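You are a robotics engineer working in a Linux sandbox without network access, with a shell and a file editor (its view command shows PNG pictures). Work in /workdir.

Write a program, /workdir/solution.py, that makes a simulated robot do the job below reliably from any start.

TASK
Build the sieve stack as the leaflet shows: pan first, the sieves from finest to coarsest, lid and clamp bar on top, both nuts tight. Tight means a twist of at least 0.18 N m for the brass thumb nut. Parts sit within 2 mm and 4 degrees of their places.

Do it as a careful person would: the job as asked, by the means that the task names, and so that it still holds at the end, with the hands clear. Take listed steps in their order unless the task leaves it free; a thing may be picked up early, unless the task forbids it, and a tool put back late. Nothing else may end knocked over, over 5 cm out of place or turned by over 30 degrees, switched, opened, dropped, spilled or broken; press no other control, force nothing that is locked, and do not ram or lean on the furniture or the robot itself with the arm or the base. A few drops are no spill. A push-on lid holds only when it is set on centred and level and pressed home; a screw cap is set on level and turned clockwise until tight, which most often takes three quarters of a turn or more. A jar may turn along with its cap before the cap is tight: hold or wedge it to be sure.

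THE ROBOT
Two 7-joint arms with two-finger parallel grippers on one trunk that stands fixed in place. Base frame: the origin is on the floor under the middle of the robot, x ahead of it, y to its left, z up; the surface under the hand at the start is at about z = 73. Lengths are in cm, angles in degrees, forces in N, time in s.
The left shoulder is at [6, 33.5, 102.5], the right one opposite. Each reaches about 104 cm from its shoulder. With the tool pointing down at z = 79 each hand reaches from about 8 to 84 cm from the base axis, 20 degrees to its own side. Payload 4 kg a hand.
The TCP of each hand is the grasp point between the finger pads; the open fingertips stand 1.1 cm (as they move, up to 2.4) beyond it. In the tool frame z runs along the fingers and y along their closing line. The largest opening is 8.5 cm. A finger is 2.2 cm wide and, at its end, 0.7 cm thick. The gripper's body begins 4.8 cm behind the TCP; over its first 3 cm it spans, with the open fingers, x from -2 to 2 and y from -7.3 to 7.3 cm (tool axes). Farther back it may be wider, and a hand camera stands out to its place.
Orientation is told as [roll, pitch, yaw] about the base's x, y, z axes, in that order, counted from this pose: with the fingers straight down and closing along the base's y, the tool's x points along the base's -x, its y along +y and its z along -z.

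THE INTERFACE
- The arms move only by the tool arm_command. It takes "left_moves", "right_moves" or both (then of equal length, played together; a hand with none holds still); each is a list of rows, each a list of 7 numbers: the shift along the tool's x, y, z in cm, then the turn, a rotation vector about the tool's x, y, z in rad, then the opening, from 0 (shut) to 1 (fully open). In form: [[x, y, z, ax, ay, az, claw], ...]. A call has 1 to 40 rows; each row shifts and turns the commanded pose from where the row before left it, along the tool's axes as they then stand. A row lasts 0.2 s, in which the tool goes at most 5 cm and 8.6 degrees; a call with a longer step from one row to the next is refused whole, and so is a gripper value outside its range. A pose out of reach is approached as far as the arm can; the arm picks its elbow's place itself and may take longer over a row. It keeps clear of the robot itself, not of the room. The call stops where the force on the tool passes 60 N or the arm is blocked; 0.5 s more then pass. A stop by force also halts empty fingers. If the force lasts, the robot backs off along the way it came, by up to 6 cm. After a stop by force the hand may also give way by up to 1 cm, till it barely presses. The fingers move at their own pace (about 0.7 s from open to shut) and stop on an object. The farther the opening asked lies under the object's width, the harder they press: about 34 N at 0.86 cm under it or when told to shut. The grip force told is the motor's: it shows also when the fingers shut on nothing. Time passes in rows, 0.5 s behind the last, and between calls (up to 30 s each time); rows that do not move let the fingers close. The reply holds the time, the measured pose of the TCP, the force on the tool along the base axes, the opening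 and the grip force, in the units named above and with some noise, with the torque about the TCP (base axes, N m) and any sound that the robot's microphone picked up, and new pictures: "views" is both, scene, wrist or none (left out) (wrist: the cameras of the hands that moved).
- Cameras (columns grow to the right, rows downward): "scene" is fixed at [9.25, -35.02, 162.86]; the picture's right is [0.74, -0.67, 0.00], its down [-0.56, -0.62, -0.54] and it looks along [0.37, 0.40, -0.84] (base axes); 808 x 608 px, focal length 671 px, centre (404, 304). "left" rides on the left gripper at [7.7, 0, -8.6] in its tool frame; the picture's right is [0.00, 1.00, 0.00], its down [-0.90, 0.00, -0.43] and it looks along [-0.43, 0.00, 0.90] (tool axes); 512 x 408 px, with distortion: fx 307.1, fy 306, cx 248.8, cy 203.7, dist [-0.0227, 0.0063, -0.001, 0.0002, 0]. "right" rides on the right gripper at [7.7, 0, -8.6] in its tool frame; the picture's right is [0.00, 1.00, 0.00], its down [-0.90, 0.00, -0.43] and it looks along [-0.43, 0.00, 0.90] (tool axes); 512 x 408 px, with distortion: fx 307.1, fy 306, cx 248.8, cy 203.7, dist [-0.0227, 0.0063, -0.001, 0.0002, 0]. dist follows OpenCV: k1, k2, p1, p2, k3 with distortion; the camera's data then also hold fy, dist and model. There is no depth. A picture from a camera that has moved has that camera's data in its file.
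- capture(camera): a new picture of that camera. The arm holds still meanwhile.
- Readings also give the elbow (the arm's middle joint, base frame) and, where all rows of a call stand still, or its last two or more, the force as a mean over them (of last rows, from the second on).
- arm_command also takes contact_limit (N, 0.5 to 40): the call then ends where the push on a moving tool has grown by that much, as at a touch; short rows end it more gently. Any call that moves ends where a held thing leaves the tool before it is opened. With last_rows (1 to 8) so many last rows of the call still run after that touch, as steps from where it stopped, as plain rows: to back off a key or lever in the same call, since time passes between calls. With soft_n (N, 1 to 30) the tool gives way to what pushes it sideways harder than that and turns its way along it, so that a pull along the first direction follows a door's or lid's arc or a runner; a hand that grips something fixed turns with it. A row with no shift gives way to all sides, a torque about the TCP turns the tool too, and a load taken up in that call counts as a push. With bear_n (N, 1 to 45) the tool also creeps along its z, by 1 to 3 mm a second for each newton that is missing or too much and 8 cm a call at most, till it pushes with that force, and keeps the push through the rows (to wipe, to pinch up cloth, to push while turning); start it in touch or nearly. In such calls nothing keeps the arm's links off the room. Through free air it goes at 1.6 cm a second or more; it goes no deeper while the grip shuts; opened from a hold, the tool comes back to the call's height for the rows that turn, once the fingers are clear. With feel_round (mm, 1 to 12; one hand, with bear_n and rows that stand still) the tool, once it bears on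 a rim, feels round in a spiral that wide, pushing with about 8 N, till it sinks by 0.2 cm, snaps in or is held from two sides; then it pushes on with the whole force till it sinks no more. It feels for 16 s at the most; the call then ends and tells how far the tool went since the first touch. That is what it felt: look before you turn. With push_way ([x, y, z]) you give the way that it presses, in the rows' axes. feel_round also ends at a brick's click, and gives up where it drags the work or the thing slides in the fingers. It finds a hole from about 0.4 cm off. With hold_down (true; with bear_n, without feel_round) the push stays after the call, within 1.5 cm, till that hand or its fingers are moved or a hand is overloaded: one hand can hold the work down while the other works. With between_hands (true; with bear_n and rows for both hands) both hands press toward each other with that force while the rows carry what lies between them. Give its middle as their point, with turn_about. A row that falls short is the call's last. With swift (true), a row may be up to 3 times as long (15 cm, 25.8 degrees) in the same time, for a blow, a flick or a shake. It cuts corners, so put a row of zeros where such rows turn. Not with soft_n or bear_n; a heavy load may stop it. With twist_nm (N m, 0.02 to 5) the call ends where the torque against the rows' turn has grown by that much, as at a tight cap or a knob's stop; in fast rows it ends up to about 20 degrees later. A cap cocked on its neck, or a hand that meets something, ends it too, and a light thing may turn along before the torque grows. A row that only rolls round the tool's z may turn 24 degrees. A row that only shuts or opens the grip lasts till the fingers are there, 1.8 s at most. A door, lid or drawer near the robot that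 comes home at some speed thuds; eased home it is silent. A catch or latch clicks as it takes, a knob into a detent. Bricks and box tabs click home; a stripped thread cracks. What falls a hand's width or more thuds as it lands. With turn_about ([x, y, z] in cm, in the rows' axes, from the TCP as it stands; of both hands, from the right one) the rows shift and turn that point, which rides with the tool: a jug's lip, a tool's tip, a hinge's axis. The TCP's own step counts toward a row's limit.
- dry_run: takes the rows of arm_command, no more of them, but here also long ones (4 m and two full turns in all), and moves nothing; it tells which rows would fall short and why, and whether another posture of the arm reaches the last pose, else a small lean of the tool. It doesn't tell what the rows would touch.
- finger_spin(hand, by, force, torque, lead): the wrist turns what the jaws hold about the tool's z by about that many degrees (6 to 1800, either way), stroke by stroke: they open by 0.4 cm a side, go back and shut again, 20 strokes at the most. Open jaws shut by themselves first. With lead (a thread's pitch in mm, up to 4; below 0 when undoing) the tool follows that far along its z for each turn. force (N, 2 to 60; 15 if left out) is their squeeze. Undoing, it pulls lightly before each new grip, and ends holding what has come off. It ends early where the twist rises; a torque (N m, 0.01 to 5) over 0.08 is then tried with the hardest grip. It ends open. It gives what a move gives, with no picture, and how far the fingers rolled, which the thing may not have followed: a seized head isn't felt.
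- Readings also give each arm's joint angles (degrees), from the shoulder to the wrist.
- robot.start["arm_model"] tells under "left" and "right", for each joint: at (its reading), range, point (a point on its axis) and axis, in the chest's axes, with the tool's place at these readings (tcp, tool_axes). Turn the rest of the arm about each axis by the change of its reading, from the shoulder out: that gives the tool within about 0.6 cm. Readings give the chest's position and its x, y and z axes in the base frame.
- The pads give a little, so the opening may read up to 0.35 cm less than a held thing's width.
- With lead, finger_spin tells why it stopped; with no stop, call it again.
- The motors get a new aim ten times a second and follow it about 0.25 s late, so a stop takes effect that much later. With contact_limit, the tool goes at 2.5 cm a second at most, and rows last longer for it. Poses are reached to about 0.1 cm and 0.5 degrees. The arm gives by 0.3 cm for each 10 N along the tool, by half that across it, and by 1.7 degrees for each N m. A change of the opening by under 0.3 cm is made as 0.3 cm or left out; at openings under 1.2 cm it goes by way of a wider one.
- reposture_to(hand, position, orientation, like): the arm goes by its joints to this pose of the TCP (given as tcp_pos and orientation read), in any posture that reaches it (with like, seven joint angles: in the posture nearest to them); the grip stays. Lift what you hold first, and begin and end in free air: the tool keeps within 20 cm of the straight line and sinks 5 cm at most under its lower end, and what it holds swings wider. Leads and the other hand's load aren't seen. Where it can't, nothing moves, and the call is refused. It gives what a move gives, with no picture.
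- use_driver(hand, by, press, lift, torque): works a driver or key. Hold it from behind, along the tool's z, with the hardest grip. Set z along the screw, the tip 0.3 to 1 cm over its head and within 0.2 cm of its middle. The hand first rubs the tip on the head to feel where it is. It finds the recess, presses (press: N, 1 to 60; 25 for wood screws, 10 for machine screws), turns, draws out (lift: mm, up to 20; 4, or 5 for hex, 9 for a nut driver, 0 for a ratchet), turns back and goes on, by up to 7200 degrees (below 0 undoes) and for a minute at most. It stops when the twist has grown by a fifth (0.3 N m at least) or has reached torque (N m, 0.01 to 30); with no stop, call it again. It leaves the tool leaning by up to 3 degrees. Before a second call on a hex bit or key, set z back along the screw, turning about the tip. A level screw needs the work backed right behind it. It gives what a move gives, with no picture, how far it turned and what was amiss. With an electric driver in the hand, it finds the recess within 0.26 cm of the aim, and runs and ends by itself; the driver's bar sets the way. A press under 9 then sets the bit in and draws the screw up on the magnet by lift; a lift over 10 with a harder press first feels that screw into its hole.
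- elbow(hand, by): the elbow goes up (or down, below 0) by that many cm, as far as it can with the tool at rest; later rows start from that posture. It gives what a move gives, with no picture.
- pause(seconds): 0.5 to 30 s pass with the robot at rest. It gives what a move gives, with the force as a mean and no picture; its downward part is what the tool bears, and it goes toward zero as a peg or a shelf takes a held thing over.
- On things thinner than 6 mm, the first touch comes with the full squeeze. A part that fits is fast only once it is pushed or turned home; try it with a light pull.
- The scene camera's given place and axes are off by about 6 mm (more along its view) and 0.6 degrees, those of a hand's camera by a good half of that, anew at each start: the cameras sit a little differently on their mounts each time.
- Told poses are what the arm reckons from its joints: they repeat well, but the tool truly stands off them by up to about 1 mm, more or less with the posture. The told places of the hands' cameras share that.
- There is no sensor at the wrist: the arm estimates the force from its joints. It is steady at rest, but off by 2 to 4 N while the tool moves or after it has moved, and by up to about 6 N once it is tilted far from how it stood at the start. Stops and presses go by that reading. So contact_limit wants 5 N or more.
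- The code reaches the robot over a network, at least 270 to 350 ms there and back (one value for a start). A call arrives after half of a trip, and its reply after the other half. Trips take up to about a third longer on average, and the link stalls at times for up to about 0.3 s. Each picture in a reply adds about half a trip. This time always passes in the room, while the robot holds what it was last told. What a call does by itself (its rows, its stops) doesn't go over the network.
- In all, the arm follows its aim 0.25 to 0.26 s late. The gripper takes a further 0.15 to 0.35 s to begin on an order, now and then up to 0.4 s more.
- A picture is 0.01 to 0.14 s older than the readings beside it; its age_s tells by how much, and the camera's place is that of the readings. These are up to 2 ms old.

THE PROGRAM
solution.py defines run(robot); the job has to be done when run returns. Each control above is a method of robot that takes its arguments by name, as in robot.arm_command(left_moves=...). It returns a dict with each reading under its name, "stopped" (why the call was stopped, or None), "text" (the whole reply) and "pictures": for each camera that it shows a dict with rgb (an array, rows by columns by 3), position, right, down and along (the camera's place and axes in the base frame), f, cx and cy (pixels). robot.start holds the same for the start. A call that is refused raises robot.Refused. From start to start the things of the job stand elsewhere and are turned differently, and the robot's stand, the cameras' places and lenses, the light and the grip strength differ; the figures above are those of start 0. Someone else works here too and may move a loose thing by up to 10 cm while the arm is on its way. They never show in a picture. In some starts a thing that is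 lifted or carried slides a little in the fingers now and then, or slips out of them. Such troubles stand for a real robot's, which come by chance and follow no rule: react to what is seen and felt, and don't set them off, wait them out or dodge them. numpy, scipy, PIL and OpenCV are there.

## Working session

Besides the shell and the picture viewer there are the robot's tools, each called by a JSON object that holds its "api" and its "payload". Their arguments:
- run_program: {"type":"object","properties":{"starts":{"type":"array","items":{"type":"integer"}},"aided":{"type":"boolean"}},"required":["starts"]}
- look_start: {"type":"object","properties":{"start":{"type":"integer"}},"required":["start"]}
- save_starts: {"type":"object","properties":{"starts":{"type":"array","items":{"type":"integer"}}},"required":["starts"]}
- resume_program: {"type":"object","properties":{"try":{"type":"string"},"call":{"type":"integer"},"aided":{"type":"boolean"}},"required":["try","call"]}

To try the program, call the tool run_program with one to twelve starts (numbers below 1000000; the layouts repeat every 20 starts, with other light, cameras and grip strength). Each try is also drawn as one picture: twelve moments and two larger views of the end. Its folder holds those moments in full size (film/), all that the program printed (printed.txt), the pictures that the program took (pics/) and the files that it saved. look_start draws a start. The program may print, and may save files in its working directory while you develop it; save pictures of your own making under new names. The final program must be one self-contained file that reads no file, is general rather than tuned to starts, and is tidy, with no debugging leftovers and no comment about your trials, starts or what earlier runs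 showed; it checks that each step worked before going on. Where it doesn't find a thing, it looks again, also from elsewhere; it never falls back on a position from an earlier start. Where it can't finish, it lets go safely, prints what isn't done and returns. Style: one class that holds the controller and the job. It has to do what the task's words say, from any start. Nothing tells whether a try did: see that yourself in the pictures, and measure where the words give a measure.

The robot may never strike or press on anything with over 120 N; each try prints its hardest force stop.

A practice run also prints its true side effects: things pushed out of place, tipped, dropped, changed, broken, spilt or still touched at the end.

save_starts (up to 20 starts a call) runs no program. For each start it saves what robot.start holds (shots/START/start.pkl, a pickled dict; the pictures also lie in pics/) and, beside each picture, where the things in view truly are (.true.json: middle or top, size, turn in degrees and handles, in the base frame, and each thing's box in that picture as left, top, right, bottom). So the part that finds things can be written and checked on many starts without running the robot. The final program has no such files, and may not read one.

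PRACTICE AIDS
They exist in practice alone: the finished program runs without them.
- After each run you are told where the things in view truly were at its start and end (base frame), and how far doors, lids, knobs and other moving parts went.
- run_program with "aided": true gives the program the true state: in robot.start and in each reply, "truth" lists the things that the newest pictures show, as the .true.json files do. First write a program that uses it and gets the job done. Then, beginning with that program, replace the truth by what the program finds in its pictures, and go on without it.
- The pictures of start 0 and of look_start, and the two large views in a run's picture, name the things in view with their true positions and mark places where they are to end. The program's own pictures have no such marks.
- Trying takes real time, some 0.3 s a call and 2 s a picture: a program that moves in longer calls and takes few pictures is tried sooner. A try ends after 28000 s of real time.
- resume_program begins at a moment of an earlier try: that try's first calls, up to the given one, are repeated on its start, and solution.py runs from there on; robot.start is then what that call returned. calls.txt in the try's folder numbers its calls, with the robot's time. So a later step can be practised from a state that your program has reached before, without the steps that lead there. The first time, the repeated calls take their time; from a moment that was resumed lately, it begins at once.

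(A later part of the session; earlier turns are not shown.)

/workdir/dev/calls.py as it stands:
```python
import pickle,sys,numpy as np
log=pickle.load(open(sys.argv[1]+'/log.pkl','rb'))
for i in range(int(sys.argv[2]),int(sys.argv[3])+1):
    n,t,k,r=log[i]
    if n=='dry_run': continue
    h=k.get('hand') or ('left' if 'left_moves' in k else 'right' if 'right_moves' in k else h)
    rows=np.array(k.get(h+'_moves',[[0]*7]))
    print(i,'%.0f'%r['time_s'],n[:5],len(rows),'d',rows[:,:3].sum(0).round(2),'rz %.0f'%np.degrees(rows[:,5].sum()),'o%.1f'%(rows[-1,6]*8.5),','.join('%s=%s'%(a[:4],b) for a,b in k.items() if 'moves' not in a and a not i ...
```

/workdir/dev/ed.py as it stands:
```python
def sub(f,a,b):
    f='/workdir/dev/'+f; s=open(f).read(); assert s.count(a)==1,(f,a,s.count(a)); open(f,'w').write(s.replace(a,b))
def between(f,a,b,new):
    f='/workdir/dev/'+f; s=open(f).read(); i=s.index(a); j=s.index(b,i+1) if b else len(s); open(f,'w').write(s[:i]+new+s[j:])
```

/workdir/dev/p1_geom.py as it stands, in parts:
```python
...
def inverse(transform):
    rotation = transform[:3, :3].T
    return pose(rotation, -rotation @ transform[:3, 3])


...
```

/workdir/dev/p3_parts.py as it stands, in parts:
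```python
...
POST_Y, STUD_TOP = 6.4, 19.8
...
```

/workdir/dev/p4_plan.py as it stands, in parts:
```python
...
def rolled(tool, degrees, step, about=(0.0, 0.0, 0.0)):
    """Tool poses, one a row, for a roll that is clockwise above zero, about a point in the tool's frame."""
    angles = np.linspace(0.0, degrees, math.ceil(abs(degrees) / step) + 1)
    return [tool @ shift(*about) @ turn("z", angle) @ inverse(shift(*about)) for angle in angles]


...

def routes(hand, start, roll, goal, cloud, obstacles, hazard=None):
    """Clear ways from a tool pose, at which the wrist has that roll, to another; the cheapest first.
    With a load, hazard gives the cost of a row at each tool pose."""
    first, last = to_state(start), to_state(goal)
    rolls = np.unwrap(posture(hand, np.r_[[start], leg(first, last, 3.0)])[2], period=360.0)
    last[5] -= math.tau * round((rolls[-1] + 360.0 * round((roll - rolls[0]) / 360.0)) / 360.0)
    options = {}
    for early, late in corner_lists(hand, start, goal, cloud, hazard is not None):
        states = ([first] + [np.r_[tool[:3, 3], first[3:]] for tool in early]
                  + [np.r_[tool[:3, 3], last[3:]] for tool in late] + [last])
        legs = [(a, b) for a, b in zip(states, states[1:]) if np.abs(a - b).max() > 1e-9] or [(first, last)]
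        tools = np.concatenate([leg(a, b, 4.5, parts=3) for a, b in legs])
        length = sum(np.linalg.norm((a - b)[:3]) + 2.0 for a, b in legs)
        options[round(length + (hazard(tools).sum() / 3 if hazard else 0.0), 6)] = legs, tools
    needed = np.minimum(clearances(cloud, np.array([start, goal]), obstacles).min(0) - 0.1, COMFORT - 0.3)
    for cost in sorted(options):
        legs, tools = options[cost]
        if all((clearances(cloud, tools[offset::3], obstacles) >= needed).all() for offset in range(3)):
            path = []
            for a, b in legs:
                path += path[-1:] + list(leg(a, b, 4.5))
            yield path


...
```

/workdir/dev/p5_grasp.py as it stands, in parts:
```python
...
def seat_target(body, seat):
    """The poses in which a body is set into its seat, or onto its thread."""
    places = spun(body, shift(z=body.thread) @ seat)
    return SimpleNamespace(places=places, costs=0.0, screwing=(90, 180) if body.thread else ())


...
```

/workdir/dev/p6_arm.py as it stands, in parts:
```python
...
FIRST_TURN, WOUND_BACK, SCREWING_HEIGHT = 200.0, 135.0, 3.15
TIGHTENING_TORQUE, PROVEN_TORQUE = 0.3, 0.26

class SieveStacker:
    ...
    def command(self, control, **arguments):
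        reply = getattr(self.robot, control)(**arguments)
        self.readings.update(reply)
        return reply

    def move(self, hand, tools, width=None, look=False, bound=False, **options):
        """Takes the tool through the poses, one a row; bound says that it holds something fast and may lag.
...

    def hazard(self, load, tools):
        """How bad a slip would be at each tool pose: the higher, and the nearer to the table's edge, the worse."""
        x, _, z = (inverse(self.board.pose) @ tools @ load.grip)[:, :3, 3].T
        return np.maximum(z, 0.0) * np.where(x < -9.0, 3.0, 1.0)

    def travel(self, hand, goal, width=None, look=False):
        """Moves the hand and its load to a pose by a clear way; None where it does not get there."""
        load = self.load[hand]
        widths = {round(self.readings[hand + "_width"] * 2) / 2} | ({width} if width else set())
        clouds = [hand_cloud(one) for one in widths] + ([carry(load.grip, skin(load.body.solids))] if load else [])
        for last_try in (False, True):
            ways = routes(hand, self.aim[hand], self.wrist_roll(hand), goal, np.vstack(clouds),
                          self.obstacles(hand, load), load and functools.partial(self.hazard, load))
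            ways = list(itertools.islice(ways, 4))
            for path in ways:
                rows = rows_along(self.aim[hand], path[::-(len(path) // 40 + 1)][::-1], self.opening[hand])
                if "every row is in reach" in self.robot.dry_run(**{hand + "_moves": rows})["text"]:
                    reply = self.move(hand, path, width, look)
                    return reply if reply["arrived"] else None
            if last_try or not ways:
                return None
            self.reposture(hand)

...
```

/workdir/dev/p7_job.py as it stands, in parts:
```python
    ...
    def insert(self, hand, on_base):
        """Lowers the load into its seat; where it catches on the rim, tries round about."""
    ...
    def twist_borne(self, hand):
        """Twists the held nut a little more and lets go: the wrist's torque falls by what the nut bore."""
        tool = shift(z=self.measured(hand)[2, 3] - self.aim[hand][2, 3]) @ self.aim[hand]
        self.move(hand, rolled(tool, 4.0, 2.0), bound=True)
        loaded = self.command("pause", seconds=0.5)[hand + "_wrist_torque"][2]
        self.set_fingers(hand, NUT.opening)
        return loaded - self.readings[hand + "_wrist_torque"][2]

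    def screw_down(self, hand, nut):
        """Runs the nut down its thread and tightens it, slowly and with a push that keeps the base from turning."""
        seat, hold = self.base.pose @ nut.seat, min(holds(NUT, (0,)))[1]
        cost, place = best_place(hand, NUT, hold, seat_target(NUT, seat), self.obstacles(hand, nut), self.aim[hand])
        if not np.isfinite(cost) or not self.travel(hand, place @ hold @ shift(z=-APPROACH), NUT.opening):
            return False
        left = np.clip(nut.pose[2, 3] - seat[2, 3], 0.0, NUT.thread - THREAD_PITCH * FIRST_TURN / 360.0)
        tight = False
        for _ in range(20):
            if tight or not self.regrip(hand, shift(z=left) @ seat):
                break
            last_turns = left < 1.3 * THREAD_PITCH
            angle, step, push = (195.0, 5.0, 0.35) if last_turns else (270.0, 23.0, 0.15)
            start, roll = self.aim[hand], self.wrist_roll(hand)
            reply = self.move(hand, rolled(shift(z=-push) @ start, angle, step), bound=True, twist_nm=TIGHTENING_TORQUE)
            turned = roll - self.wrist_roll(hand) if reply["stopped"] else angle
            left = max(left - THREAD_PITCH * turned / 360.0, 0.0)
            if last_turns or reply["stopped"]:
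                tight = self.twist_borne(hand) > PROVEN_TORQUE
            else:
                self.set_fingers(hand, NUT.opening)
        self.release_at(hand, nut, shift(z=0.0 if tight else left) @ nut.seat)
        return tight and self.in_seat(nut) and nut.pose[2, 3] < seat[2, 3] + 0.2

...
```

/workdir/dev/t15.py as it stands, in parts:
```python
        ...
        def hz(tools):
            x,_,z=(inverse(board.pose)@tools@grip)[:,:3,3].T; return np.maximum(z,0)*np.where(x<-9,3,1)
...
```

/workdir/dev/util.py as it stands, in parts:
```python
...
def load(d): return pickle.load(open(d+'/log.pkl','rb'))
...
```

```bash
cd /workdir; cat dev/harness.py dev/x_drop.py dev/util.py dev/ed.py dev/t15.py; cat dev/tr.sh
```

```text
import pickle, time as _time, traceback, sys as _sys
np.set_printoptions(precision=2,suppress=True,linewidth=200)
_T=open('trace.txt','w'); _depth=[0]; _fits=[]; _S=[None]
def say(*a):
    t=_S[0].readings.get('time_s',0) if _S[0] else 0
    print('%4d %5.0f'%(len(_S[0].robot.log)-1 if _S[0] else 0,t),'  '*_depth[0],*a,file=_T,flush=True)
class Logged:
    def __init__(s,robot):
        s._r=robot; s.log=[]; s.Refused=robot.Refused; s.tag=None; s.truth=[]; s.base=None
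        s.start=robot.start
        if 'left_tcp_pos' not in s.start: s.start.update(robot.pause(seconds=.5))
        s.log.append(('start',None,{},dict(s.start)))
    def __getattr__(s,name):
        f=getattr(s._r,name)
        def call(**k):
            try: r=f(**k)
            except Exception as e:
                say('REFUSED',name,e); raise
            s.log.append((name,s.tag,k,dict(r)))
            if r.get('pictures') and 'truth' in r:
                s.truth=r['truth']
                for t in s.truth:
                    if 'base' in t['name']: s.base=np.array(t['centre'])
            h=k.get('hand') or ('left' if 'left_moves' in k else 'right')
            if name=='capture': pass
            elif name=='dry_run':
                if 'every row is in reach' not in r['text']: say('dry:',r['text'].replace('\n',' | ')[:260])
            else:
                extra={a:b for a,b in r.items() if a not in('text','truth','pictures','stopped','time_s') and not a.startswith(('left_','right_','chest')) and 'allow' not in a}
                if r.get('stopped') or extra or 'twist_nm' in k or name not in('arm_command','pause'):
                    say('>',name,{a:b for a,b in k.items() if 'moves' not in a and a not in('views','like','hand')},'STOP' if r.get('stopped') else '',str(r.get('stopped') or '').replace('stopped in ','').replace(' hand): the ',') ')[:60],{a:b for a,b in extra.items() if not a.startswith('stopped')} or '','F',r[h+'_force'],'Tz',r[h+'_wrist_torque'][2],'w',r[h+'_width'],'p',r[h+'_tcp_pos'],'yaw',r[h+'_orientation'][2],'q7',r[h+'_joint angles'][6])
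            return r
        return call
    def save(s): pickle.dump(s.log,open('log.pkl','wb'))
def _err(s,part):
    if part.pose is None: return 'pose None'
    m=middle(part.body,part.pose); out='at %s tilt %.1f'%(m-s.base.pose[:3,3],tilt(part.pose))
    key={'pan':'bottom pan','lid':'sieve lid','left nut':'brass thumb nut','right nut':'brass thumb nut'}.get(part.name,part.name)
    T=[t for t in s.robot.truth if t['name']==key]
    if T and s.robot.base is not None:
        t=min(T,key=lambda t:np.linalg.norm(m-t['centre'])); c=np.array(t['centre'])-[*s.robot.base[:2],74]
        out+=' | true %s tilt %s err %s'%(c,t['tilt'],m-s.base.pose[:3,3]-c)
    return out
_fit=fit
def fit(*a,**k):
    r=_fit(*a,**k); _fits.append(r); return r
def _wrap(name,head=False,show=None):
    f=getattr(SieveStacker,name)
    def g(s,*a,**k):
        part=next((x for x in a if isinstance(x,SimpleNamespace) and hasattr(x,'seat')),None) or next((s.load[x] for x in a if isinstance(x,str) and x in SIDE),None)
        old=s.robot.tag; s.robot.tag=(name,part and part.name); n=len(_fits)
        if head: say(name,part.name if part else '',*[x for x in a if isinstance(x,str)]); _depth[0]+=1
        try: r=f(s,*a,**k)
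        finally:
            s.robot.tag=old
            if head: _depth[0]-=1
        if show: 
            txt=show(s,part,r,_fits[n:],a)
            if txt: say(name,txt)
        return r
    setattr(SieveStacker,name,g)
for _n in('install','pick_up','search','set_aside','reposture','screw_down','insert','regain_base','release_at','withdraw','locate_base','take_stock'): _wrap(_n,True)
_wrap('find',show=lambda s,p,r,F,a:'%s %s %.2f %s'%(p.name,r,max([f[1] for f in F]+[0]),_err(s,p) if r else ''))
_wrap('track',show=lambda s,p,r,F,a:'%s first %.2f last %.2f %s'%(r,F[0][1],F[-1][1],_err(s,p)))
_wrap('check_grip',show=lambda s,p,r,F,a:'%s w%.2f sc %.2f/%.2f grip %s lean %.1f %s'%(r,s.readings[a[0]+'_width'],F[0][1] if F else 0,max([f[1] for f in F[1:]]+[0]),p.grip[:3,3],180-tilt(p.grip),_err(s,p)))
_wrap('lower',show=lambda s,p,r,F,a:'height %.2f'%r)
_wrap('plan',show=lambda s,p,r,F,a:'None' if r is None else '%s slant %.0f lean %.0f '%(r[0],180-tilt(r[2]),180-tilt(r[1]@r[2])))
_wrap('travel',show=lambda s,p,r,F,a:'FAILED to %s'%a[1][:3,3] if r is None else '')
_wrap('bring',show=lambda s,p,r,F,a:'FAILED' if r is None else '')
_wrap('calibrate',show=lambda s,p,r,F,a:'%s %d views offset %s base %s true %s'%(a[0],len(r),s.offset[a[0]],s.base.pose[:3,3],s.robot.base))
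_wrap('release_at',show=lambda s,p,r,F,a:'%s '%s.in_seat(p)+' '.join('%.2f'%f[1] for f in F[-2:])+' '+_err(s,p))
_wrap('follow_base',show=lambda s,p,r,F,a:'%s %.2f/%.2f(%d) %s yaw %.1f true %s'%(r,F[0][1],max(f[1] for f in F),len(F),s.base.pose[:2,3],math.degrees(math.atan2(s.base.pose[1,0],s.base.pose[0,0])),[(t['centre'][:2],t['yaw']) for t in s.robot.truth if 'base' in t['name']]))
_wrap('twist_borne',show=lambda s,p,r,F,a:'%.2f'%r)
_wrap('start_thread',show=lambda s,p,r,F,a:'%s sunk %.2f'%(r,np.subtract(*[l[3][a[0]+'_tcp_pos'][2] for l in s.robot.log[-2 if r else -3:][:2]])))
def run(robot):
    t0=_time.time(); robot=Logged(robot); s=_S[0]=SieveStacker(robot)
    try: s.build()
    except Exception: traceback.print_exc(file=_sys.stdout); traceback.print_exc(file=_T)
    say('end wall %.0f'%(_time.time()-t0))
    robot.save(); pickle.dump(dict(mount=s.mount,offset=s.offset,wood=s.wood,base=s.base.pose),open('state.pkl','wb'))

_rng=np.random.default_rng(); _move=SieveStacker.move; DROP_P=0.25
def _mv(s,hand,tools,width=None,look=False,**k):
    part=s.load[hand]; tools=list(tools)
    if part and s.robot.tag and s.robot.tag[0]=='travel' and len(tools)>6 and np.linalg.norm(tools[-1][:2,3]-s.base.pose[:2,3])<11 and _rng.random()<DROP_P:
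        n=int(len(tools)*_rng.uniform(.35,1.0)); tools=(tools+[tools[-1]]*3)[:n+3]
        rows=rows_along(s.aim[hand],tools,0.0)[:40]
        for r in rows[-3:]: r[6]=(part.body.width+.9)/8.5
        s.command('arm_command',**{hand+'_moves':rows}); s.aim[hand]=s.measured(hand)
        say('INJECTED DROP',part.name,'from',(inverse(s.base.pose)@tools[-2]@part.grip)[:3,3])
        reply=_move(s,hand,[s.aim[hand]],0.0,look); reply['arrived']=False; reply['stopped']='injected'
        return reply
    return _move(s,hand,tools,width,look,**k)
SieveStacker.move=_mv
_search=SieveStacker.search
def _se(s,part):
    r=s.robot.capture(camera='scene')
    key={'pan':'bottom pan','lid':'sieve lid','left nut':'brass thumb nut','right nut':'brass thumb nut'}.get(part.name,part.name)
    say('SCENE',part.name,[(np.array(t['centre'])-s.base.pose[:3,3],t['tilt']) for t in r.get('truth',[]) if t['name']==key])
    return _search(s,part)
SieveStacker.search=_se
_inst=SieveStacker.install
def _in(s,p):
    if getattr(s,'broken',0) and p.body is not BAR and p.body is not NUT: return
    try: _inst(s,p)
    except RuntimeError as e:
        say('GAVE UP',e); print('gave up',e); s.broken=1
        if p.body is BAR or any(s.load.values()): raise
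SieveStacker.install=_in
import sys, pickle, json, glob, time, os
D=os.path.dirname(os.path.abspath(__file__))
for f in sorted(glob.glob(D+"/p[0-5]_*.py")): exec(compile(open(f).read(),f,"exec"))
np.set_printoptions(precision=3,suppress=True,linewidth=170)
def overlay(view,items,scale=3,pad=25,others=(),size=None):
    im=cv2.resize(np.clip(view.image[...,::-1],0,255).astype(np.uint8),None,fx=scale,fy=scale,interpolation=cv2.INTER_CUBIC); allp=[]
    for body,place in items:
        e=visible_edges(view,body,place,others)
        if not len(e): continue
        px=project(view,carry(place,e[:,:3]))[0]; allp.append(px)
        for u,v in px: cv2.circle(im,(int(((u+.5)*scale-.5)*16),int(((v+.5)*scale-.5)*16)),14,(255,0,255),-1,cv2.LINE_AA,4)
    if pad is None or not allp: return im if size is None else cv2.resize(im,size,interpolation=cv2.INTER_AREA)
    a=np.vstack(allp); c=(a.min(0)+a.max(0))/2*scale; h=((a.max(0)-a.min(0)).max()/2+pad/scale)*scale
    im=cv2.getRectSubPix(im,(int(2*h),int(2*h)),tuple(map(float,c)))
    return cv2.resize(im,size or (400,400),interpolation=cv2.INTER_AREA)
def sheet(ims,n,path='view/a.png'):
    ims=list(ims)
    while len(ims)%n: ims.append(np.zeros_like(ims[0]))
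    cv2.imwrite(path,np.vstack([np.hstack(ims[k:k+n]) for k in range(0,len(ims),n)]))
def load(d): return pickle.load(open(d+'/log.pkl','rb'))
def rundir(i,runs=('008','009','010')): return [d for r in runs for d in glob.glob(f'/workdir/runs/{r}_start{i}')][0]
def truth_of(log):
    T=[]
    for n,t,k,r in log:
        for x in r.get('truth',[]):
            if not any(x['name']==u['name'] and np.linalg.norm(np.array(x['centre'])-u['centre'])<3 for u in T): T.append(x)
    return T
def setup(i):
    log=load(rundir(i)); V=[]
    for n,t,k,r in log[1:]:
        for h in r.get('pictures',{}):
            v=make_view(r['pictures'][h],h,r[h+'_width']); v.tag=t; V.append(v)
    T=truth_of(log); b=[t for t in T if 'base' in t['name']][0]['centre']; base=thing('base',BASE,place=shift(b[0],b[1],74))
    f=f'/workdir/dev/cache/m{i}.pkl'
    if not os.path.exists(f):
        os.makedirs('/workdir/dev/cache',exist_ok=True)
        pickle.dump({h:fit_mount(base,[v for v in V if v.hand==h and v.tag=='calib']) for h in SIDE},open(f,'wb'))
    M=pickle.load(open(f,'rb'))
    for h in SIDE:
        for v in V:
            if v.hand==h: v.camera=v.told@M[h][0]
        w=wood_colour([v for v in V if v.hand==h and v.tag=='survey'])
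        for v in V:
            if v.hand==h: v.wood=w
    return V,T,base
KINDS=[('finest sieve',SIEVE,'blue'),('fine sieve',SIEVE,'green'),('medium sieve',SIEVE,'gold'),('coarse sieve',SIEVE,'red'),('sieve lid',LID,'grey'),('bottom pan',PAN,'grey'),('clamp bar',BAR,'grey'),('brass thumb nut',NUT,'gold'),('brass thumb nut',NUT,'gold')]
def replay(d):
    """views by call number, calibrated as the run had them"""
    log=load(d); st=pickle.load(open(d+'/state.pkl','rb')); V={}
    for i,(n,t,k,r) in enumerate(log):
        for h in (r.get('pictures') or {}) if i else ():
            if h=='scene': continue
            v=make_view(r['pictures'][h],h,r[h+'_width']); v.tag=t; told=shift(*st['offset'][h])@v.told
            v.camera,v.tool,v.wood=told@st['mount'][h],told@inverse(CAMERA_MOUNT),st['wood'].get(h); v.truth=r.get('truth'); V[i]=v
    return log,V,thing('base',BASE,place=st['base'])
def show(views,n=3,scale=1):
    sheet([cv2.resize(np.clip(v.image[...,::-1],0,255).astype(np.uint8),None,fx=scale,fy=scale) for v in views],n)
def sub(f,a,b):
    f='/workdir/dev/'+f; s=open(f).read(); assert s.count(a)==1,(f,a,s.count(a)); open(f,'w').write(s.replace(a,b))
def between(f,a,b,new):
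    f='/workdir/dev/'+f; s=open(f).read(); i=s.index(a); j=s.index(b,i+1) if b else len(s); open(f,'w').write(s[:i]+new+s[j:])
# carry routes offline
from t12 import *
def one(i):
    V,T,base,P,fixed=scene(i); out=[]
    for p,q in zip(P,pickle.load(open(f'dev/cache/c{i}.pkl','rb'))): p.pose=q
    fixed=fixed+[thing('wall',WALL,place=base.pose)]; board=fixed[1]
    for p in P:
        obs=fixed+[o for o in P if o is not p]; R=[]
        relay=p.body is NUT and tilt(p.pose)>3
        for h in SIDE:
            tg=rest_target(p.body,base.pose@shift(4,23*SIDE[h])) if relay else seat_target(p.body,base.pose@p.seat)
            c,pl,hold=best_grasp(h,p,p.body.slants if relay or p.body is not NUT else (0,),tg,obs)
            if pl is not None: R.append((c+.2*max(0,-SIDE[h]*(p.pose[1,3]-base.pose[1,3])),h,pl,hold,tg))
        if not R: out.append(p.name[:6]+' NOPLAN'); p.pose=base.pose@p.seat; continue
        c,h,pl,hold,tg=min(R,key=lambda r:r[0]); g=best_place(h,p.body,hold,tg,obs,pl@hold)[1]; grip=inverse(hold)
        def hz(tools):
            x,_,z=(inverse(board.pose)@tools@grip)[:,:3,3].T; return np.maximum(z,0)*np.where(x<-9,3,1)
        cloud=np.vstack([hand_cloud(round(p.body.width*2)/2),carry(grip,skin(p.body.solids))])
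        st=shift(z=4)@pl@hold; go=shift(z=p.body.entry+HOVER)@g@hold; t0=time.time()
        W=list(itertools.islice(routes(h,st,posture(h,st[None])[2][0],go,cloud,obs,hz),4)); dt=time.time()-t0
        if not W:
            out.append(p.name[:6]+' NOROUTE')
            if len(sys.argv)==2:
                print(h,(inverse(base.pose)@st).round(2),(inverse(base.pose)@go).round(2),[o.name for o in obs],clearances(cloud,np.array([st,go]),obs),posture(h,np.array([st,go])))
        else:
            w=np.array(W[0]); q=(inverse(base.pose)@w@grip)[:,:3,3]; ok=np.isfinite(strain(h,w)).all()
            k=np.argmax(q[:,2]>q[-1,2]-.3)
            out.append('%s c%.0f n%d h%.0f %s%s %.0fs'%(p.name[:3],c,len(w),hz(w).sum(),'%.0f,%.0f'%tuple(q[k,:2]),'' if ok else ' STRAIN',dt))
        p.pose=base.pose@p.seat
    return '%d '%i+' | '.join(out)
if __name__=='__main__':
    from multiprocessing import Pool
    with Pool(2) as P:
        for r in P.imap(one,[int(a) for a in sys.argv[1:]] or range(20)): print(r)
#!/bin/bash
# compact trace: tr.sh dir [from-pattern]
grep -v "{}   {\"\|10.0}   {\"" $1/trace.txt | sed -n "/${2:-install}/,\$p" | sed -e "s/{\"[a-z]* joints allow[^}]*}//" -e 's/  */ /g' -e 's/\[ /[/g' | cut -c1-${W:-190}
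```

```bash
cd /workdir; cat dev/t12.py | head -30; cat dev/t16.py; cat dev/t17.py; ls runs; grep -h "left the tool" runs/*/trace.txt | cut -c1-200 | head -20
```

```text
from util import *
cv2.setNumThreads(1)
def scene(i):
    V,T,base=setup(i); S=pickle.load(open(f'dev/cache/s{i}.pkl','rb'))
    order=[5,0,1,2,3,4,6]+sorted([7,8],key=lambda k:-S[k][1][1,3])
    P=[thing(n,b,c,seat,S[k][1]) for (n,b,c,seat),k in zip(STACK,order)]
    P[6].pose=P[6].pose@turn('z',90)
    tl=[t for t in T if 'leaf' in t['name']][0]
    L=thing('leaf',LEAFLET,place=shift(tl['centre'][0],tl['centre'][1],73)@turn('z',tl['yaw']+90)@shift(-9.6)@turn('y',27))
    return V,T,base,P,[thing('table',TABLE,place=shift(z=73)),thing('board',BOARD,place=base.pose@shift(3)),base,L]
if __name__=='__main__':
  for i,k in ((2,6),(4,6),(7,6),(9,6),(14,6),(17,6),(15,5),(0,8),(9,7),(12,6)):
    V,T,base,P,fixed=scene(i); p=P[k]
    for q in P[:k]: q.pose=base.pose@q.seat
    m=middle(p.body,p.pose); t=min(T,key=lambda t:np.linalg.norm(m-t['centre']))
    print(i,p.name,m.round(1),'base',base.pose[:2,3],'axis',p.pose[:3,2].round(2),'x',p.pose[:3,0].round(2),t['centre'],t['tilt'],t['yaw'])
    obs=fixed+[o for o in P if o is not p]
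    for h in SIDE:
        best=[]
        for c,hold in holds(p.body,p.body.slants):
            tools=spun(p.body,p.pose)@hold; s=np.maximum(strain(h,tools),strain(h,tools@shift(z=-6)))
            g=clearances(grasp_cloud(p.body),tools,obs)
            for a,b,tl in zip(s,g,tools): best.append((np.isinf(a),-b.min(),a,obs[b.argmin()].name,c/.03,posture(h,tl[None])))
        best.sort(key=lambda r:r[:2]); r=best[0]; print('   ',h,'gap %.2f strain %.1f %s slant %.0f'%(-r[1],r[2],r[3],r[4]),np.array(r[5]).ravel().round())
import pickle,sys,glob,numpy as np
for d in sys.argv[1:]:
    log=pickle.load(open(d+'/log.pkl','rb')); out=[]; tot=0; last=None
    for i,(n,t,k,r) in enumerate(log):
        if n=='arm_command' and 'twist_nm' in k:
            h='left' if 'left_moves' in k else 'right'; rows=np.array(k[h+'_moves']); a=np.degrees(rows[:,5].sum())
            if t[1]!=last: out.append('\n  g%.0f'%r[h+'_grip_force']); tot=200; last=t[1]
            if r['stopped']: a=(log[i-1][3][h+'_orientation'][2]-r[h+'_orientation'][2])%360
            tot+=a
            if log[i+1][1][0]=='twist_borne':
                j=i+2 if log[i+2][0]!='pause' else i+3
                out.append('%.0f%s:%.2f'%(tot,'s' if r['stopped'] else '',log[i+1][3][h+'_wrist_torque'][2]-log[j][3][h+'_wrist_torque'][2]))
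    print(d[-7:],' '.join(out))
from util import *
CASES=[(10,93),(10,237),(11,105),(11,139),(3,102),(5,160),(5,441),(7,123)]
ims=[]
for s,c in CASES:
    log,V,base=replay(f'runs/014_start{s}'); ks=[i for i in V if i>c and V[i].tag and V[i].tag[0]=='travel'][:2]
    for k in ks[:1]:
        v=V[k]; t=[x for x in v.truth if 'base' in x['name']]
        px=project(v,base.pose[:3,3]+[0,0,9 if c>104 and s!=10 else 3])[0]
        ims.append(cv2.resize(cv2.getRectSubPix(np.clip(v.image[...,::-1],0,255).astype(np.uint8),(340,340),(float(np.clip(px[0],170,342)),float(np.clip(px[1],170,238)))),(340,340)))
sheet(ims,4)
002_start8
003_start8
004_start8
005_start8
006_start8
007_start8
008_start0
008_start14
008_start16
008_start9
009_start1
009_start10
009_start11
009_start12
009_start13
009_start2
009_start3
009_start4
009_start5
009_start6
009_start7
009_start8
010_start15
010_start17
010_start18
010_start19
011_start0
011_start18
011_start4
011_start8
012_start0
012_start18
012_start4
012_start8
013_start18
013_start3
013_start8
014_start1
014_start10
014_start11
014_start12
014_start13
014_start14
014_start2
014_start3
014_start5
014_start6
014_start7
014_start9
  92   181    > arm_command {} STOP stopped in row 29 (right hand): the held thing left the tool; the commanded pose is now the measured one {'stopped in row 29 (right hand)': 'the held thing left the
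 150   302      > arm_command {} STOP stopped in row 4 (left hand): the held thing left the tool; the commanded pose is now the measured one {'stopped in row 4 (left hand)': 'the held thing left the t
 189   379    > arm_command {} STOP stopped in row 9 (left hand): the held thing left the tool; the commanded pose is now the measured one {'heard': 'thud', 'stopped in row 9 (left hand)': 'the held t
 253   644      > arm_command {} STOP row 1 (right) held thing left the tool; the commanded pose i  F [2.6, 0.4, 2.8] Tz -0.12 w 0.0 p [53.42, -12.36, 95.18] yaw -5.0 q7 110.3
  62   115      > arm_command {} STOP row 4 (right) held thing left the tool; the commanded pose i  F [-0.8, 0.8, -1.0] Tz -0.01 w 0.0 p [48.21, -19.63, 82.15] yaw 104.3 q7 -83.1
 129   231      > arm_command {} STOP row 4 (left) held thing left the tool; the commanded pose is  F [-0.4, 0.6, -0.6] Tz -0.01 w 0.0 p [59.19, 2.99, 80.64] yaw 122.3 q7 42.8
 200   405    > arm_command {} STOP row 10 (left) held thing left the tool; the commanded pose i {'heard': 'thud'} F [3.0, 0.9, 0.0] Tz 0.08 w 0.0 p [58.53, 32.95, 98.11] yaw -119.9 q7 -52.9
 327   699      > arm_command {} STOP row 4 (right) held thing left the tool; the commanded pose i  F [0.5, 1.0, 0.0] Tz -0.05 w 0.0 p [58.18, -5.09, 80.84] yaw -74.5 q7 75.5
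 369   740    > arm_command {} STOP row 6 (right) held thing left the tool; the commanded pose i {'heard': 'thud'} F [-1.7, 0.0, -2.5] Tz -0.12 w 0.0 p [43.54, -21.1, 98.62] yaw -89.9 q7 116.5
 384   765    > arm_command {} STOP row 7 (right) held thing left the tool; the commanded pose i  F [-1.3, -0.1, 0.3] Tz -0.04 w 0.0 p [38.47, -14.04, 86.72] yaw -90.3 q7 115.3
 441   884      > arm_command {'contact_limit': 7.0} STOP row 13 (right) held thing left the tool; the commanded pose   F [-1.8, 1.4, 3.0] Tz 0.11 w 0.0 p [38.49, 4.02, 95.49] yaw -89.9 q7 77.1
 123   241      > arm_command {'contact_limit': 7.0} STOP row 12 (right) held thing left the tool; the commanded pose   F [0.5, -0.3, 0.4] Tz 0.21 w 0.0 p [46.09, 6.04, 84.27] yaw 150.1 q7 -88.8
```

```bash
cd /workdir; W=200 dev/tr.sh runs/014_start7 "install fine" | head -24; python3 dev/calls.py runs/014_start7 119 125 | cut -c1-220; W=200 dev/tr.sh runs/014_start5 "install clamp" | tail -16
```

```text
 68 132 install finest sieve
 68 132 pick_up finest sieve
 68 132 plan left slant 0 lean 0 
 72 141 track True first 0.72 last 0.63 at [9.11 20.24 1.7 ] tilt 0.0 | true [9.1 20.2 1.7] tilt 0 err [0.01 0.04 -0. ]
 74 145 track True first 0.66 last 0.64 at [9.11 20.22 1.7 ] tilt 0.0 | true [9.1 20.2 1.7] tilt 0 err [0.01 0.02 -0. ]
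 76 149 check_grip True w0.41 sc 0.62/0.62 grip [0.05 -3.74 4.23] lean 0.1 at [9.06 20.21 5.66] tilt 0.1 | true [9. 20.2 5.7] tilt 0 err [0.06 0.01 -0.04]
 78 154 check_grip True w0.41 sc 0.59/0.59 grip [0.06 -3.73 4.2 ] lean 0.1 at [-0.04 0.04 8.1 ] tilt 0.1 | true [0. 0. 8.1] tilt 0 err [-0.04 0.04 -0. ]
 78 154 follow_base True 0.73/0.73(1) [48.37 8.93] yaw -0.1 true [([48.5, 9.0], -90.0)]
 78 154 insert finest sieve left
 80 156 > arm_command {'contact_limit': 7.0} STOP row 10 (left) force on the tool changed by as much as was as F [0.5, -1.6, 2.0] Tz 0.0 w 0.41 p [44.69, 8.94, 82.36] yaw 89.8 q7 22.1
 80 159 check_grip True w0.41 sc 0.58/0.59 grip [0.05 -3.72 4.19] lean 0.0 at [0.02 -0.05 5.89] tilt 0.1 | true [0. -0.1 5.9] tilt 0 err [0.02 0.05 -0.01]
 80 159 lower height -0.01
 80 159 release_at finest sieve left
 82 162 follow_base True 0.74/0.74(1) [48.42 9. ] yaw 0.1 true [([48.5, 9.0], -90.0)]
 82 162 release_at True 0.67 0.68 at [-0.04 -0.07 5.9 ] tilt 0.0 | true [0. -0.1 5.9] tilt 0 err [-0.04 0.03 0. ]
 82 162 install fine sieve
 82 162 pick_up fine sieve
 88 174 track True first 0.53 last 0.41 at [-9.47 -20.44 1.59] tilt 16.9 | true [-9.5 -20.4 1.6] tilt 17 err [0.03 -0.04 -0.01]
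 88 174 plan right slant 0 lean 17 
 90 179 track True first 0.60 last 0.49 at [-9.5 -20.43 1.62] tilt 16.8 | true [-9.5 -20.4 1.6] tilt 17 err [-0. -0.03 0.02]
 92 183 track True first 0.56 last 0.50 at [-9.49 -20.41 1.61] tilt 17.0 | true [-9.5 -20.4 1.6] tilt 17 err [0.01 -0.01 0.01]
 94 186 check_grip True w0.44 sc 0.57/0.57 grip [-0.02 -3.74 4.22] lean 0.3 at [-9.52 -20.5 5.67] tilt 16.9 | true [-9.5 -20.5 5.7] tilt 17 err [-0.02 0. -0.03]
 96 191 INJECTED DROP fine sieve from [9.28 -18.01 6. ]
 97 193 travel FAILED to [52.16 9. 87.32]
119 231 arm_c 2 d [-0.02 -0.01 -0.05] rz -0 o0.0  | [52.26, 9.01, 87.21] [0.0, -0.6, -90.0] [3.3, 0.4, 2.0] 0.19 w 0.41 g 17.0 q 39.0 
121 239 arm_c 27 d [-9.81 -0.96 -1.22] rz 120 o0.0  | [46.09, 6.2, 87.22] [0.1, 18.1, 150.2] [0.1, -0.5, 1.2] 0.15 w 0.22 g 14.8 q -88.2 
122 241 arm_c 1 d [-0.32  0.08  0.93] rz -0 o0.0  | [45.96, 6.14, 86.25] [-0.1, 17.8, 150.2] [0.2, -0.3, 2.3] 0.09 w 0.22 g 15.1 q -88.4 
123 244 arm_c 12 d [-0.56 -0.    1.82] rz -0 o0.0 cont=7.0 | [46.09, 6.04, 84.27] [0.0, 17.7, 150.1] [0.5, -0.3, 0.4] 0.21 w 0.0 g 16.8 q -88.8 row 12 (right hand): the held thing left the tool
124 246 arm_c 1 d [0. 0. 0.] rz 0 o3.0  | [46.08, 6.04, 84.27] [0.0, 17.7, 150.1] [0.6, -0.3, 0.3] 0.2 w 3.0 g 0.1 q -88.8 
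125 248 arm_c 5 d [ 0.  0. -6.] rz 0 o3.0  | [44.46, 6.97, 90.01] [-0.1, 17.7, 150.1] [0.8, -0.9, 2.5] -0.14 w 3.0 g 0.1 q -88.7 
 452 912 track False first 0.07 last 0.07 at [-13.95 -36.07 2.7 ] tilt 42.0 | true [0. 0. 18.4] tilt 10 err [-13.95 -36.07 -15.7 ]
 453 912 SCENE clamp bar [(array([0.01, -0.07, 18.4 ]), 10)]
 453 912 search clamp bar
 457 921 find clamp bar False 0.22 
 465 936 find clamp bar False 0.24 
 475 953 find clamp bar True 0.72 at [-16.47 31.28 4.89] tilt 43.2 | true [0. 0. 18.4] tilt 10 err [-16.47 31.28 -13.51]
 475 953 pick_up clamp bar
 479 961 track False first 0.07 last 0.07 at [-16.47 31.28 4.89] tilt 43.2 | true [0. 0. 18.4] tilt 10 err [-16.47 31.28 -13.51]
 480 961 SCENE clamp bar [(array([0.01, -0.07, 18.4 ]), 10)]
 480 961 search clamp bar
 484 968 find clamp bar False 0.10 
 492 981 find clamp bar False 0.64 
 502 996 find clamp bar True 0.46 at [-14.28 -46.7 1.06] tilt 32.7 | true [0. 0. 18.4] tilt 10 err [-14.28 -46.7 -17.34]
 502 996 GAVE UP the clamp bar could not be fitted
 502 996 withdraw 
 504 1000 end wall 2068
```

```bash
cd /workdir; awk '$1>=97 && $1<=124' runs/014_start7/trace.txt | sed -e 's/  */ /g' | cut -c1-210; awk '$1>=425 && $1<=443' runs/014_start5/trace.txt | sed -e 's/  */ /g' | cut -c1-210
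```

```text
 97 193 travel FAILED to [52.16 9. 87.32]
 97 193 check_grip False w0.00 sc 0.00/0.00 grip [-0.02 -3.74 4.22] lean 0.3 at [ 9.34 -13.44 7.73] tilt 0.2 | true [ 11.5 -18.1 2.2] tilt 9 err [-2.16 4.66 5.53]
 97 193 bring FAILED
 100 196 SCENE fine sieve [(array([ 11.58, -18.1 , 2.2 ]), 9)]
 100 196 search fine sieve
 104 204 find fine sieve True 0.56 at [ 11.51 -18.12 2.2 ] tilt 9.0 | true [ 11.5 -18.1 2.2] tilt 9 err [ 0.01 -0.02 -0. ]
 104 204 pick_up fine sieve
 108 211 track True first 0.61 last 0.35 at [ 11.52 -18.13 2.2 ] tilt 9.1 | true [ 11.5 -18.1 2.2] tilt 9 err [ 0.02 -0.03 0. ]
 108 211 plan right slant 0 lean 9 
 110 214 track True first 0.63 last 0.33 at [ 11.52 -18.15 2.2 ] tilt 9.0 | true [ 11.5 -18.1 2.2] tilt 9 err [ 0.02 -0.05 0. ]
 112 218 track True first 0.52 last 0.34 at [ 11.53 -18.15 2.22] tilt 9.1 | true [ 11.5 -18.1 2.2] tilt 9 err [ 0.03 -0.05 0.02]
 114 222 check_grip True w0.44 sc 0.52/0.52 grip [ 0.12 -3.74 4.13] lean 0.5 at [ 11.59 -18.04 6.28] tilt 8.8 | true [ 11.5 -18. 6.2] tilt 9 err [ 0.09 -0.04 0.08]
 116 222 > arm_command {} {'heard': 'thud'} F [2.8, 1.1, 1.5] Tz 0.16 w 1.41 p [52.26, 9.0, 87.18] yaw -90.1 q7 39.0
 116 228 INJECTED DROP fine sieve from [-0. 0. 13.4]
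 117 230 travel FAILED to [52.16 8.92 87.23]
 117 230 check_grip True w0.41 sc 0.00/0.00 grip [ 0.12 -3.74 4.13] lean 0.5 at [ 0. 0.04 10.78] tilt 0.1 | true [0.2 0.2 8.9] tilt 8 err [-0.2 -0.16 1.88]
 119 231 check_grip True w0.41 sc 0.13/0.21 grip [-0.64 -3.74 4.12] lean 18.2 at [ 0.01 -0.17 10.71] tilt 18.8 | true [0.2 0.2 8.9] tilt 8 err [-0.19 -0.37 1.81]
 121 239 check_grip True w0.22 sc 0.17/0.21 grip [-0.57 -3.74 4.16] lean 17.8 at [ 0.08 0. 10.78] tilt 0.3 | true [ 1.5 -0.9 9.6] tilt 30 err [-1.42 0.9 1.18]
 121 239 follow_base True 0.62/0.62(1) [48.42 8.93] yaw 0.3 true [([48.5, 9.0], -90.0)]
 121 239 insert fine sieve right
 123 241 > arm_command {'contact_limit': 7.0} STOP row 12 (right) held thing left the tool; the commanded pose F [0.5, -0.3, 0.4] Tz 0.21 w 0.0 p [46.09, 6.04, 84.27] yaw 150.1 q7 -88.8
 123 244 check_grip False w0.00 sc 0.00/0.00 grip [-0.57 -3.74 4.16] lean 17.8 at [ 0.08 -0.06 7.83] tilt 0.1 | true [0.4 0. 9.2] tilt 62 err [-0.32 -0.06 -1.37]
 123 244 lower height -0.77
 427 858 SCENE clamp bar [(array([ 5.12, -25.06, 0.6 ]), 0)]
 427 858 search clamp bar
 431 866 find clamp bar True 0.71 at [ 5.08 -25.03 0.58] tilt 0.0 | true [ 5.1 -25. 0.6] tilt 0 err [-0.02 -0.03 -0.02]
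 431 866 pick_up clamp bar
 431 866 plan right slant 0 lean 0 
 433 870 track True first 0.53 last 0.65 at [ 5.08 -25.04 0.58] tilt 0.0 | true [ 5.1 -25. 0.6] tilt 0 err [-0.02 -0.04 -0.02]
 435 874 track True first 0.46 last 0.61 at [ 5.09 -25.02 0.58] tilt 0.0 | true [ 5.1 -25. 0.6] tilt 0 err [-0.01 -0.02 -0.02]
 437 878 check_grip True w2.61 sc 0.53/0.59 grip [ 0.05 -0.01 2.72] lean 0.2 at [ 5.11 -24.98 4.61] tilt 0.3 | true [ 5. -25.1 4.6] tilt 0 err [0.11 0.12 0.01]
 439 883 check_grip True w2.61 sc 0.39/0.59 grip [ 0.02 -0.02 3.23] lean 0.9 at [-0.06 -0.03 21.33] tilt 1.3 | true [-0.1 -0.1 21.5] tilt 0 err [ 0.04 0.07 -0.17]
 439 883 follow_base True 0.67/0.67(1) [38.49 4.07] yaw 0.1 true [([38.5, 4.0], -90.0)]
 439 883 insert clamp bar right
 441 884 > arm_command {'contact_limit': 7.0} STOP row 13 (right) held thing left the tool; the commanded pose F [-1.8, 1.4, 3.0] Tz 0.11 w 0.0 p [38.49, 4.02, 95.49] yaw -89.9 q7 77.1
 441 888 check_grip False w0.00 sc 0.00/0.00 grip [ 0.02 -0.02 3.23] lean 0.9 at [ 0.03 -0.04 18.83] tilt 0.1 | true [ 0. 0. 18.4] tilt 10 err [ 0.03 -0.04 0.43]
 441 888 lower height 0.75
```

```bash
cd /workdir; cp -r dev dev_bak2; cat > /tmp/e1.py <<'EOF'
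import sys; sys.path.insert(0,'dev')
from ed import *
sub('p7_job.py','''        self.move(hand, rolled(tool, 4.0, 2.0), bound=True)
        loaded = self.command("pause", seconds=0.5)[hand + "_wrist_torque"][2]
''','''        loaded = self.move(hand, rolled(tool, 4.0, 2.0), bound=True)[hand + "_wrist_torque"][2]
''')
sub('p7_job.py','''        tight = False
        for _ in range(20):''','''        tight, twists = False, [0.0]
        for _ in range(20):''')
sub('p7_job.py','''                tight = self.twist_borne(hand) > PROVEN_TORQUE
''','''                twists.append(self.twist_borne(hand))
                tight = twists[-1] > TIGHTENING_TORQUE or min(twists[-2:]) > LEAST_TORQUE
''')
sub('p6_arm.py','TIGHTENING_TORQUE, PROVEN_TORQUE = 0.3, 0.26','TIGHTENING_TORQUE, LEAST_TORQUE = 0.3, 0.2')
EOF
python3 /tmp/e1.py; python3 dev/t16.py runs/014_start{1,2,3,7,9,12,13,14} | cut -c1-260
```

```text
_start1 
  g44 1520s:0.04 2176s:0.33 2194s:0.53 
  g44 2174s:0.48 2190s:0.61
_start2 
  g39 2183s:0.60 
  g39 916s:0.03 1281s:0.02 1426s:-0.01 2161:0.26 2163s:0.46 2173s:0.55
_start3 
  g44 2176s:0.54 
  g44 2168s:0.43 2177s:0.44 2178s:0.41
_start7 
  g20 2191s:0.23 2213s:0.31 2408:0.28 2603:-0.04 2627s:0.36 
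  g21 2188s:0.33 2383:0.21 2392s:0.19 2414s:0.32 2437s:0.29 2449s:0.10 2595s:0.21 2613s:0.30 2639s:0.26 2666s:0.31 2667s:0.23 2677s:0.17 2872:0.08 2886s:0.34 2888s:0.07 2915s:0.30 2940s:0.30 3135:0.03 3152s:0.21 3212s:0.25 3213s:0.25 3214s:0.28 3217s:0.25 3221
_start9 
  g33 2188s:0.46 2197s:0.52 
  g33 2170s:0.45
start12 
  g41 1833s:-0.02 2165s:0.15 2172s:0.45 
  g41 1164s:0.02 1753s:0.04 2173s:0.48 2179s:0.53
start13 
  g33 2188s:0.50 
  g33 2181s:0.53 2200s:0.48
start14 
  g31 2180s:0.42 2181s:0.35 2196s:0.40 2215s:0.43 2234s:0.45 
  g30 2168s:0.26 2171s:0.40
```

```bash
cd /workdir; cat > /tmp/e1.py <<'EOF'
import sys; sys.path.insert(0,'dev')
from ed import *
sub('p7_job.py','tight, twists = False, [0.0]','tight, twists = False, []')
sub('p7_job.py','or min(twists[-2:]) > LEAST_TORQUE','or sum(twist > LEAST_TORQUE for twist in twists) > 1')
between('p6_arm.py','    def hazard(','    def travel(','')
sub('p6_arm.py','load and functools.partial(self.hazard, load))','load and functools.partial(hazard, self.base.pose, load))')
sub('p4_plan.py','def routes(hand, start, roll, goal, cloud, obstacles, hazard=None):','''def hazard(base, load, tools):
    """How bad it would be to lose the load at each tool pose: the higher the worse, and
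    worse again where it would fall onto a post or near the table's edge."""
    x, y, z = (inverse(base) @ tools @ load.grip)[:, :3, 3].T
    over_post = np.hypot(x, np.abs(y) - POST_Y) < min(load.body.high[0] + 1.0, 5.0)
    return np.maximum(z, 0.0) * (1.0 + 2.0 * over_post + np.clip(-x - 2.0, 0.0, 6.0))


def routes(hand, start, roll, goal, cloud, obstacles, risk=None):''')
sub('p4_plan.py','With a load, hazard gives','With a load, risk gives')
sub('p4_plan.py','cloud, hazard is not None)','cloud, risk is not None)')
sub('p4_plan.py','(hazard(tools).sum() / 3 if hazard else 0.0)','(risk(tools).sum() / 3 if risk else 0.0)')
sub('p5_grasp.py','''    return SimpleNamespace(places=places, costs=0.0, screwing=(90, 180) if body.thread else ())''','''    costs = (body.pinch[1] - (places[:, :3, :3] @ body.pinch)[:, 0]) * 0.5
    return SimpleNamespace(places=places, costs=costs, screwing=(90, 180) if body.thread else ())''')
sub('p5_grasp.py','''or onto its thread."""''','''or onto its thread.
    A ring is best held at its far side: so it can be brought in from behind, away from the table's edge."""''')
sub('t15.py','''        def hz(tools):
            x,_,z=(inverse(board.pose)@tools@grip)[:,:3,3].T; return np.maximum(z,0)*np.where(x<-9,3,1)
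''','''        p.grip=grip; hz=functools.partial(hazard,base.pose,p)
''')
EOF
python3 /tmp/e1.py; time python3 dev/t15.py 2>&1 | sed -e 's/ [0-9]*s |/ |/g' -e 's/ n[0-9]* / /g' | cut -c1-220
```

```text
0 pan c1 h98 -6,-22 | fin c0 h64 9,-0 | fin c0 h135 9,0 | med c0 h121 9,0 | coa c0 h150 9,-0 | lid c0 h328 -0,-12 | cla c1 h249 13,-2 | lef c1 h40 16,26 | rig c9 h132 16,-35 0s
1 pan c1 h69 9,-36 | fin c0 h73 9,-0 | fin c0 h156 9,0 | med c0 h223 9,0 | coa c1 h168 9,0 | lid c0 h328 -0,-12 | cla c1 h227 15,-3 | lef c0 h244 -0,19 | rig c0 h215 0,-19 0s
2 pan NOROUTE | fin c0 h68 9,-0 | fin c1 h345 -0,-12 | med c0 h129 9,-0 | coa c0 h150 9,0 | lid c1 h309 14,-15 | cla c2 h205 11,-0 | lef c0 h209 -0,6 | rig c0 h215 0,-19 0s
3 pan c1 h129 -8,-19 | fin c1 h389 -0,12 | fin c0 h363 -0,-12 | med c0 h377 -0,12 | coa c1 h315 0,12 | lid c0 h353 5,-20 | cla c2 h227 13,-4 | lef c0 h210 -0,19 | rig c0 h209 0,-6 0s
4 pan c1 h100 -6,-16 | fin c0 h68 9,-0 | fin c0 h505 -0,-18 | med c0 h132 9,0 | coa c0 h213 9,0 | lid c0 h328 -0,-12 | cla c3 h232 14,-2 | lef c0 h219 -0,19 | rig c6 h96 4,-37 0s
5 pan c1 h60 14,-29 | fin c0 h68 9,-0 | fin c0 h134 9,0 | med c0 h130 9,0 | coa c0 h173 9,-0 | lid c0 h163 9,0 | cla c1 h205 12,-4 | lef c0 h209 -0,6 | rig c0 h178 -7,-37 0s
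6 pan c1 h1352 -9,-16 | fin c0 h64 9,-0 | fin c0 h566 -0,-18 | med c0 h231 9,-0 | coa c0 h154 9,0 | lid c0 h169 9,0 | cla c2 h206 11,0 | lef c0 h209 -0,6 | rig c0 h224 0,-19 0s
7 pan c1 h64 9,-34 | fin c0 h68 9,-0 | fin c0 h633 -0,-18 | med c0 h143 9,0 | coa c1 h240 9,0 | lid c0 h319 -0,-12 | cla c2 h206 11,0 | lef c0 h219 -0,19 | rig c1 h163 -7,-36 0s
8 pan c1 h113 -7,-16 | fin c0 h68 9,-0 | fin c0 h348 -0,-12 | med c0 h171 9,-0 | coa c0 h208 9,0 | lid c0 h324 -0,-12 | cla c1 h227 15,2 | lef c0 h224 -0,19 | rig c0 h224 0,-19 0s
9 pan NOROUTE | fin c0 h1219 -9,16 | fine s NOROUTE | med c0 h363 -0,12 | coa c0 h425 -0,18 | lid c1 h353 12,-17 | cla c2 h205 12,0 | lef c12 h124 16,27 | rig c1 h210 0,-19 0s
10 pan c1 h54 1,-19 | fin c0 h68 9,-0 | fin c0 h140 9,0 | med c0 h194 9,-0 | coa c1 h819 -8,-0 | lid c0 h328 -0,-12 | cla c2 h277 15,4 | lef c0 h224 -0,19 | rig c0 h219 0,-19 0s
11 pan c1 h104 -6,-19 | finest NOROUTE | fin c0 h380 -0,-12 | med c1 h346 -0,12 | coa c1 h390 -0,12 | lid c0 h346 -0,-18 | cla c2 h227 15,-4 | lef c1 h244 -0,19 | rig c0 h219 0,-19 0s
12 pan c2 h394 -4,-16 | fin c0 h340 -0,12 | fin c1 h1198 4,-33 | med c0 h486 -0,18 | coa c0 h454 0,18 | lid c1 h309 13,-17 | cla c2 h206 10,-1 | lef c0 h69 8,36 | rig c0 h209 0,-6 0s
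13 pan c1 h1985 -9,-17 | fin c0 h64 9,-0 | fin c0 h107 9,0 | med c0 h221 9,0 | coa c0 h150 9,0 | lid c0 h328 -0,-12 | cla c2 h271 15,-3 | lef c0 h219 -0,19 | rig c0 h219 0,-19 0s
14 pan c4 h602 -5,-15 | finest NOROUTE | fin c3 h327 -0,-12 | med c0 h128 9,0 | coa c0 h688 -8,0 | lid c1 h346 -0,-12 | cla c1 h293 13,0 | lef c2 h47 16,29 | rig c3 h379 0,-24 0s
15 pan NOROUTE | fin c0 h73 9,0 | fine s NOROUTE | med c0 h363 -0,12 | coa c0 h401 0,18 | lid c2 h313 14,-17 | cla c2 h255 13,5 | lef c2 h42 16,28 | rig c1 h209 0,-6 0s
16 pan c1 h83 -4,-21 | fin c0 h64 9,-0 | fin c0 h125 9,0 | med c0 h137 9,-0 | coa c0 h165 9,0 | lid c0 h160 9,0 | cla c1 h205 13,-1 | lef c1 h55 15,27 | rig c1 h321 0,-19 0s
17 pan c1 h69 -3,-17 | fin c0 h68 9,-0 | fin c0 h178 9,0 | med c0 h142 9,0 | coa c0 h196 9,-0 | lid c0 h337 -0,-12 | cla c2 h205 12,0 | lef c0 h224 -0,19 | rig c0 h215 0,-19 0s
18 pan c1 h69 -3,-17 | fin c0 h564 -0,18 | fin c0 h162 9,-0 | med c0 h384 -0,12 | coa c0 h356 0,12 | lid c0 h355 -0,-18 | cla c3 h227 13,2 | lef c0 h215 -0,19 | rig c2 h37 16,-17 0s
19 pan c2 h209 -10,-19 | fin c0 h68 9,-0 | fin c0 h149 9,-0 | med c0 h188 9,0 | coa c0 h137 9,0 | lid c0 h324 -0,-12 | cla c2 h206 11,0 | lef c0 h219 -0,19 | rig c0 h213 0,-19 0s
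real	0m49.099s
user	1m35.315s
sys	0m1.562s
```

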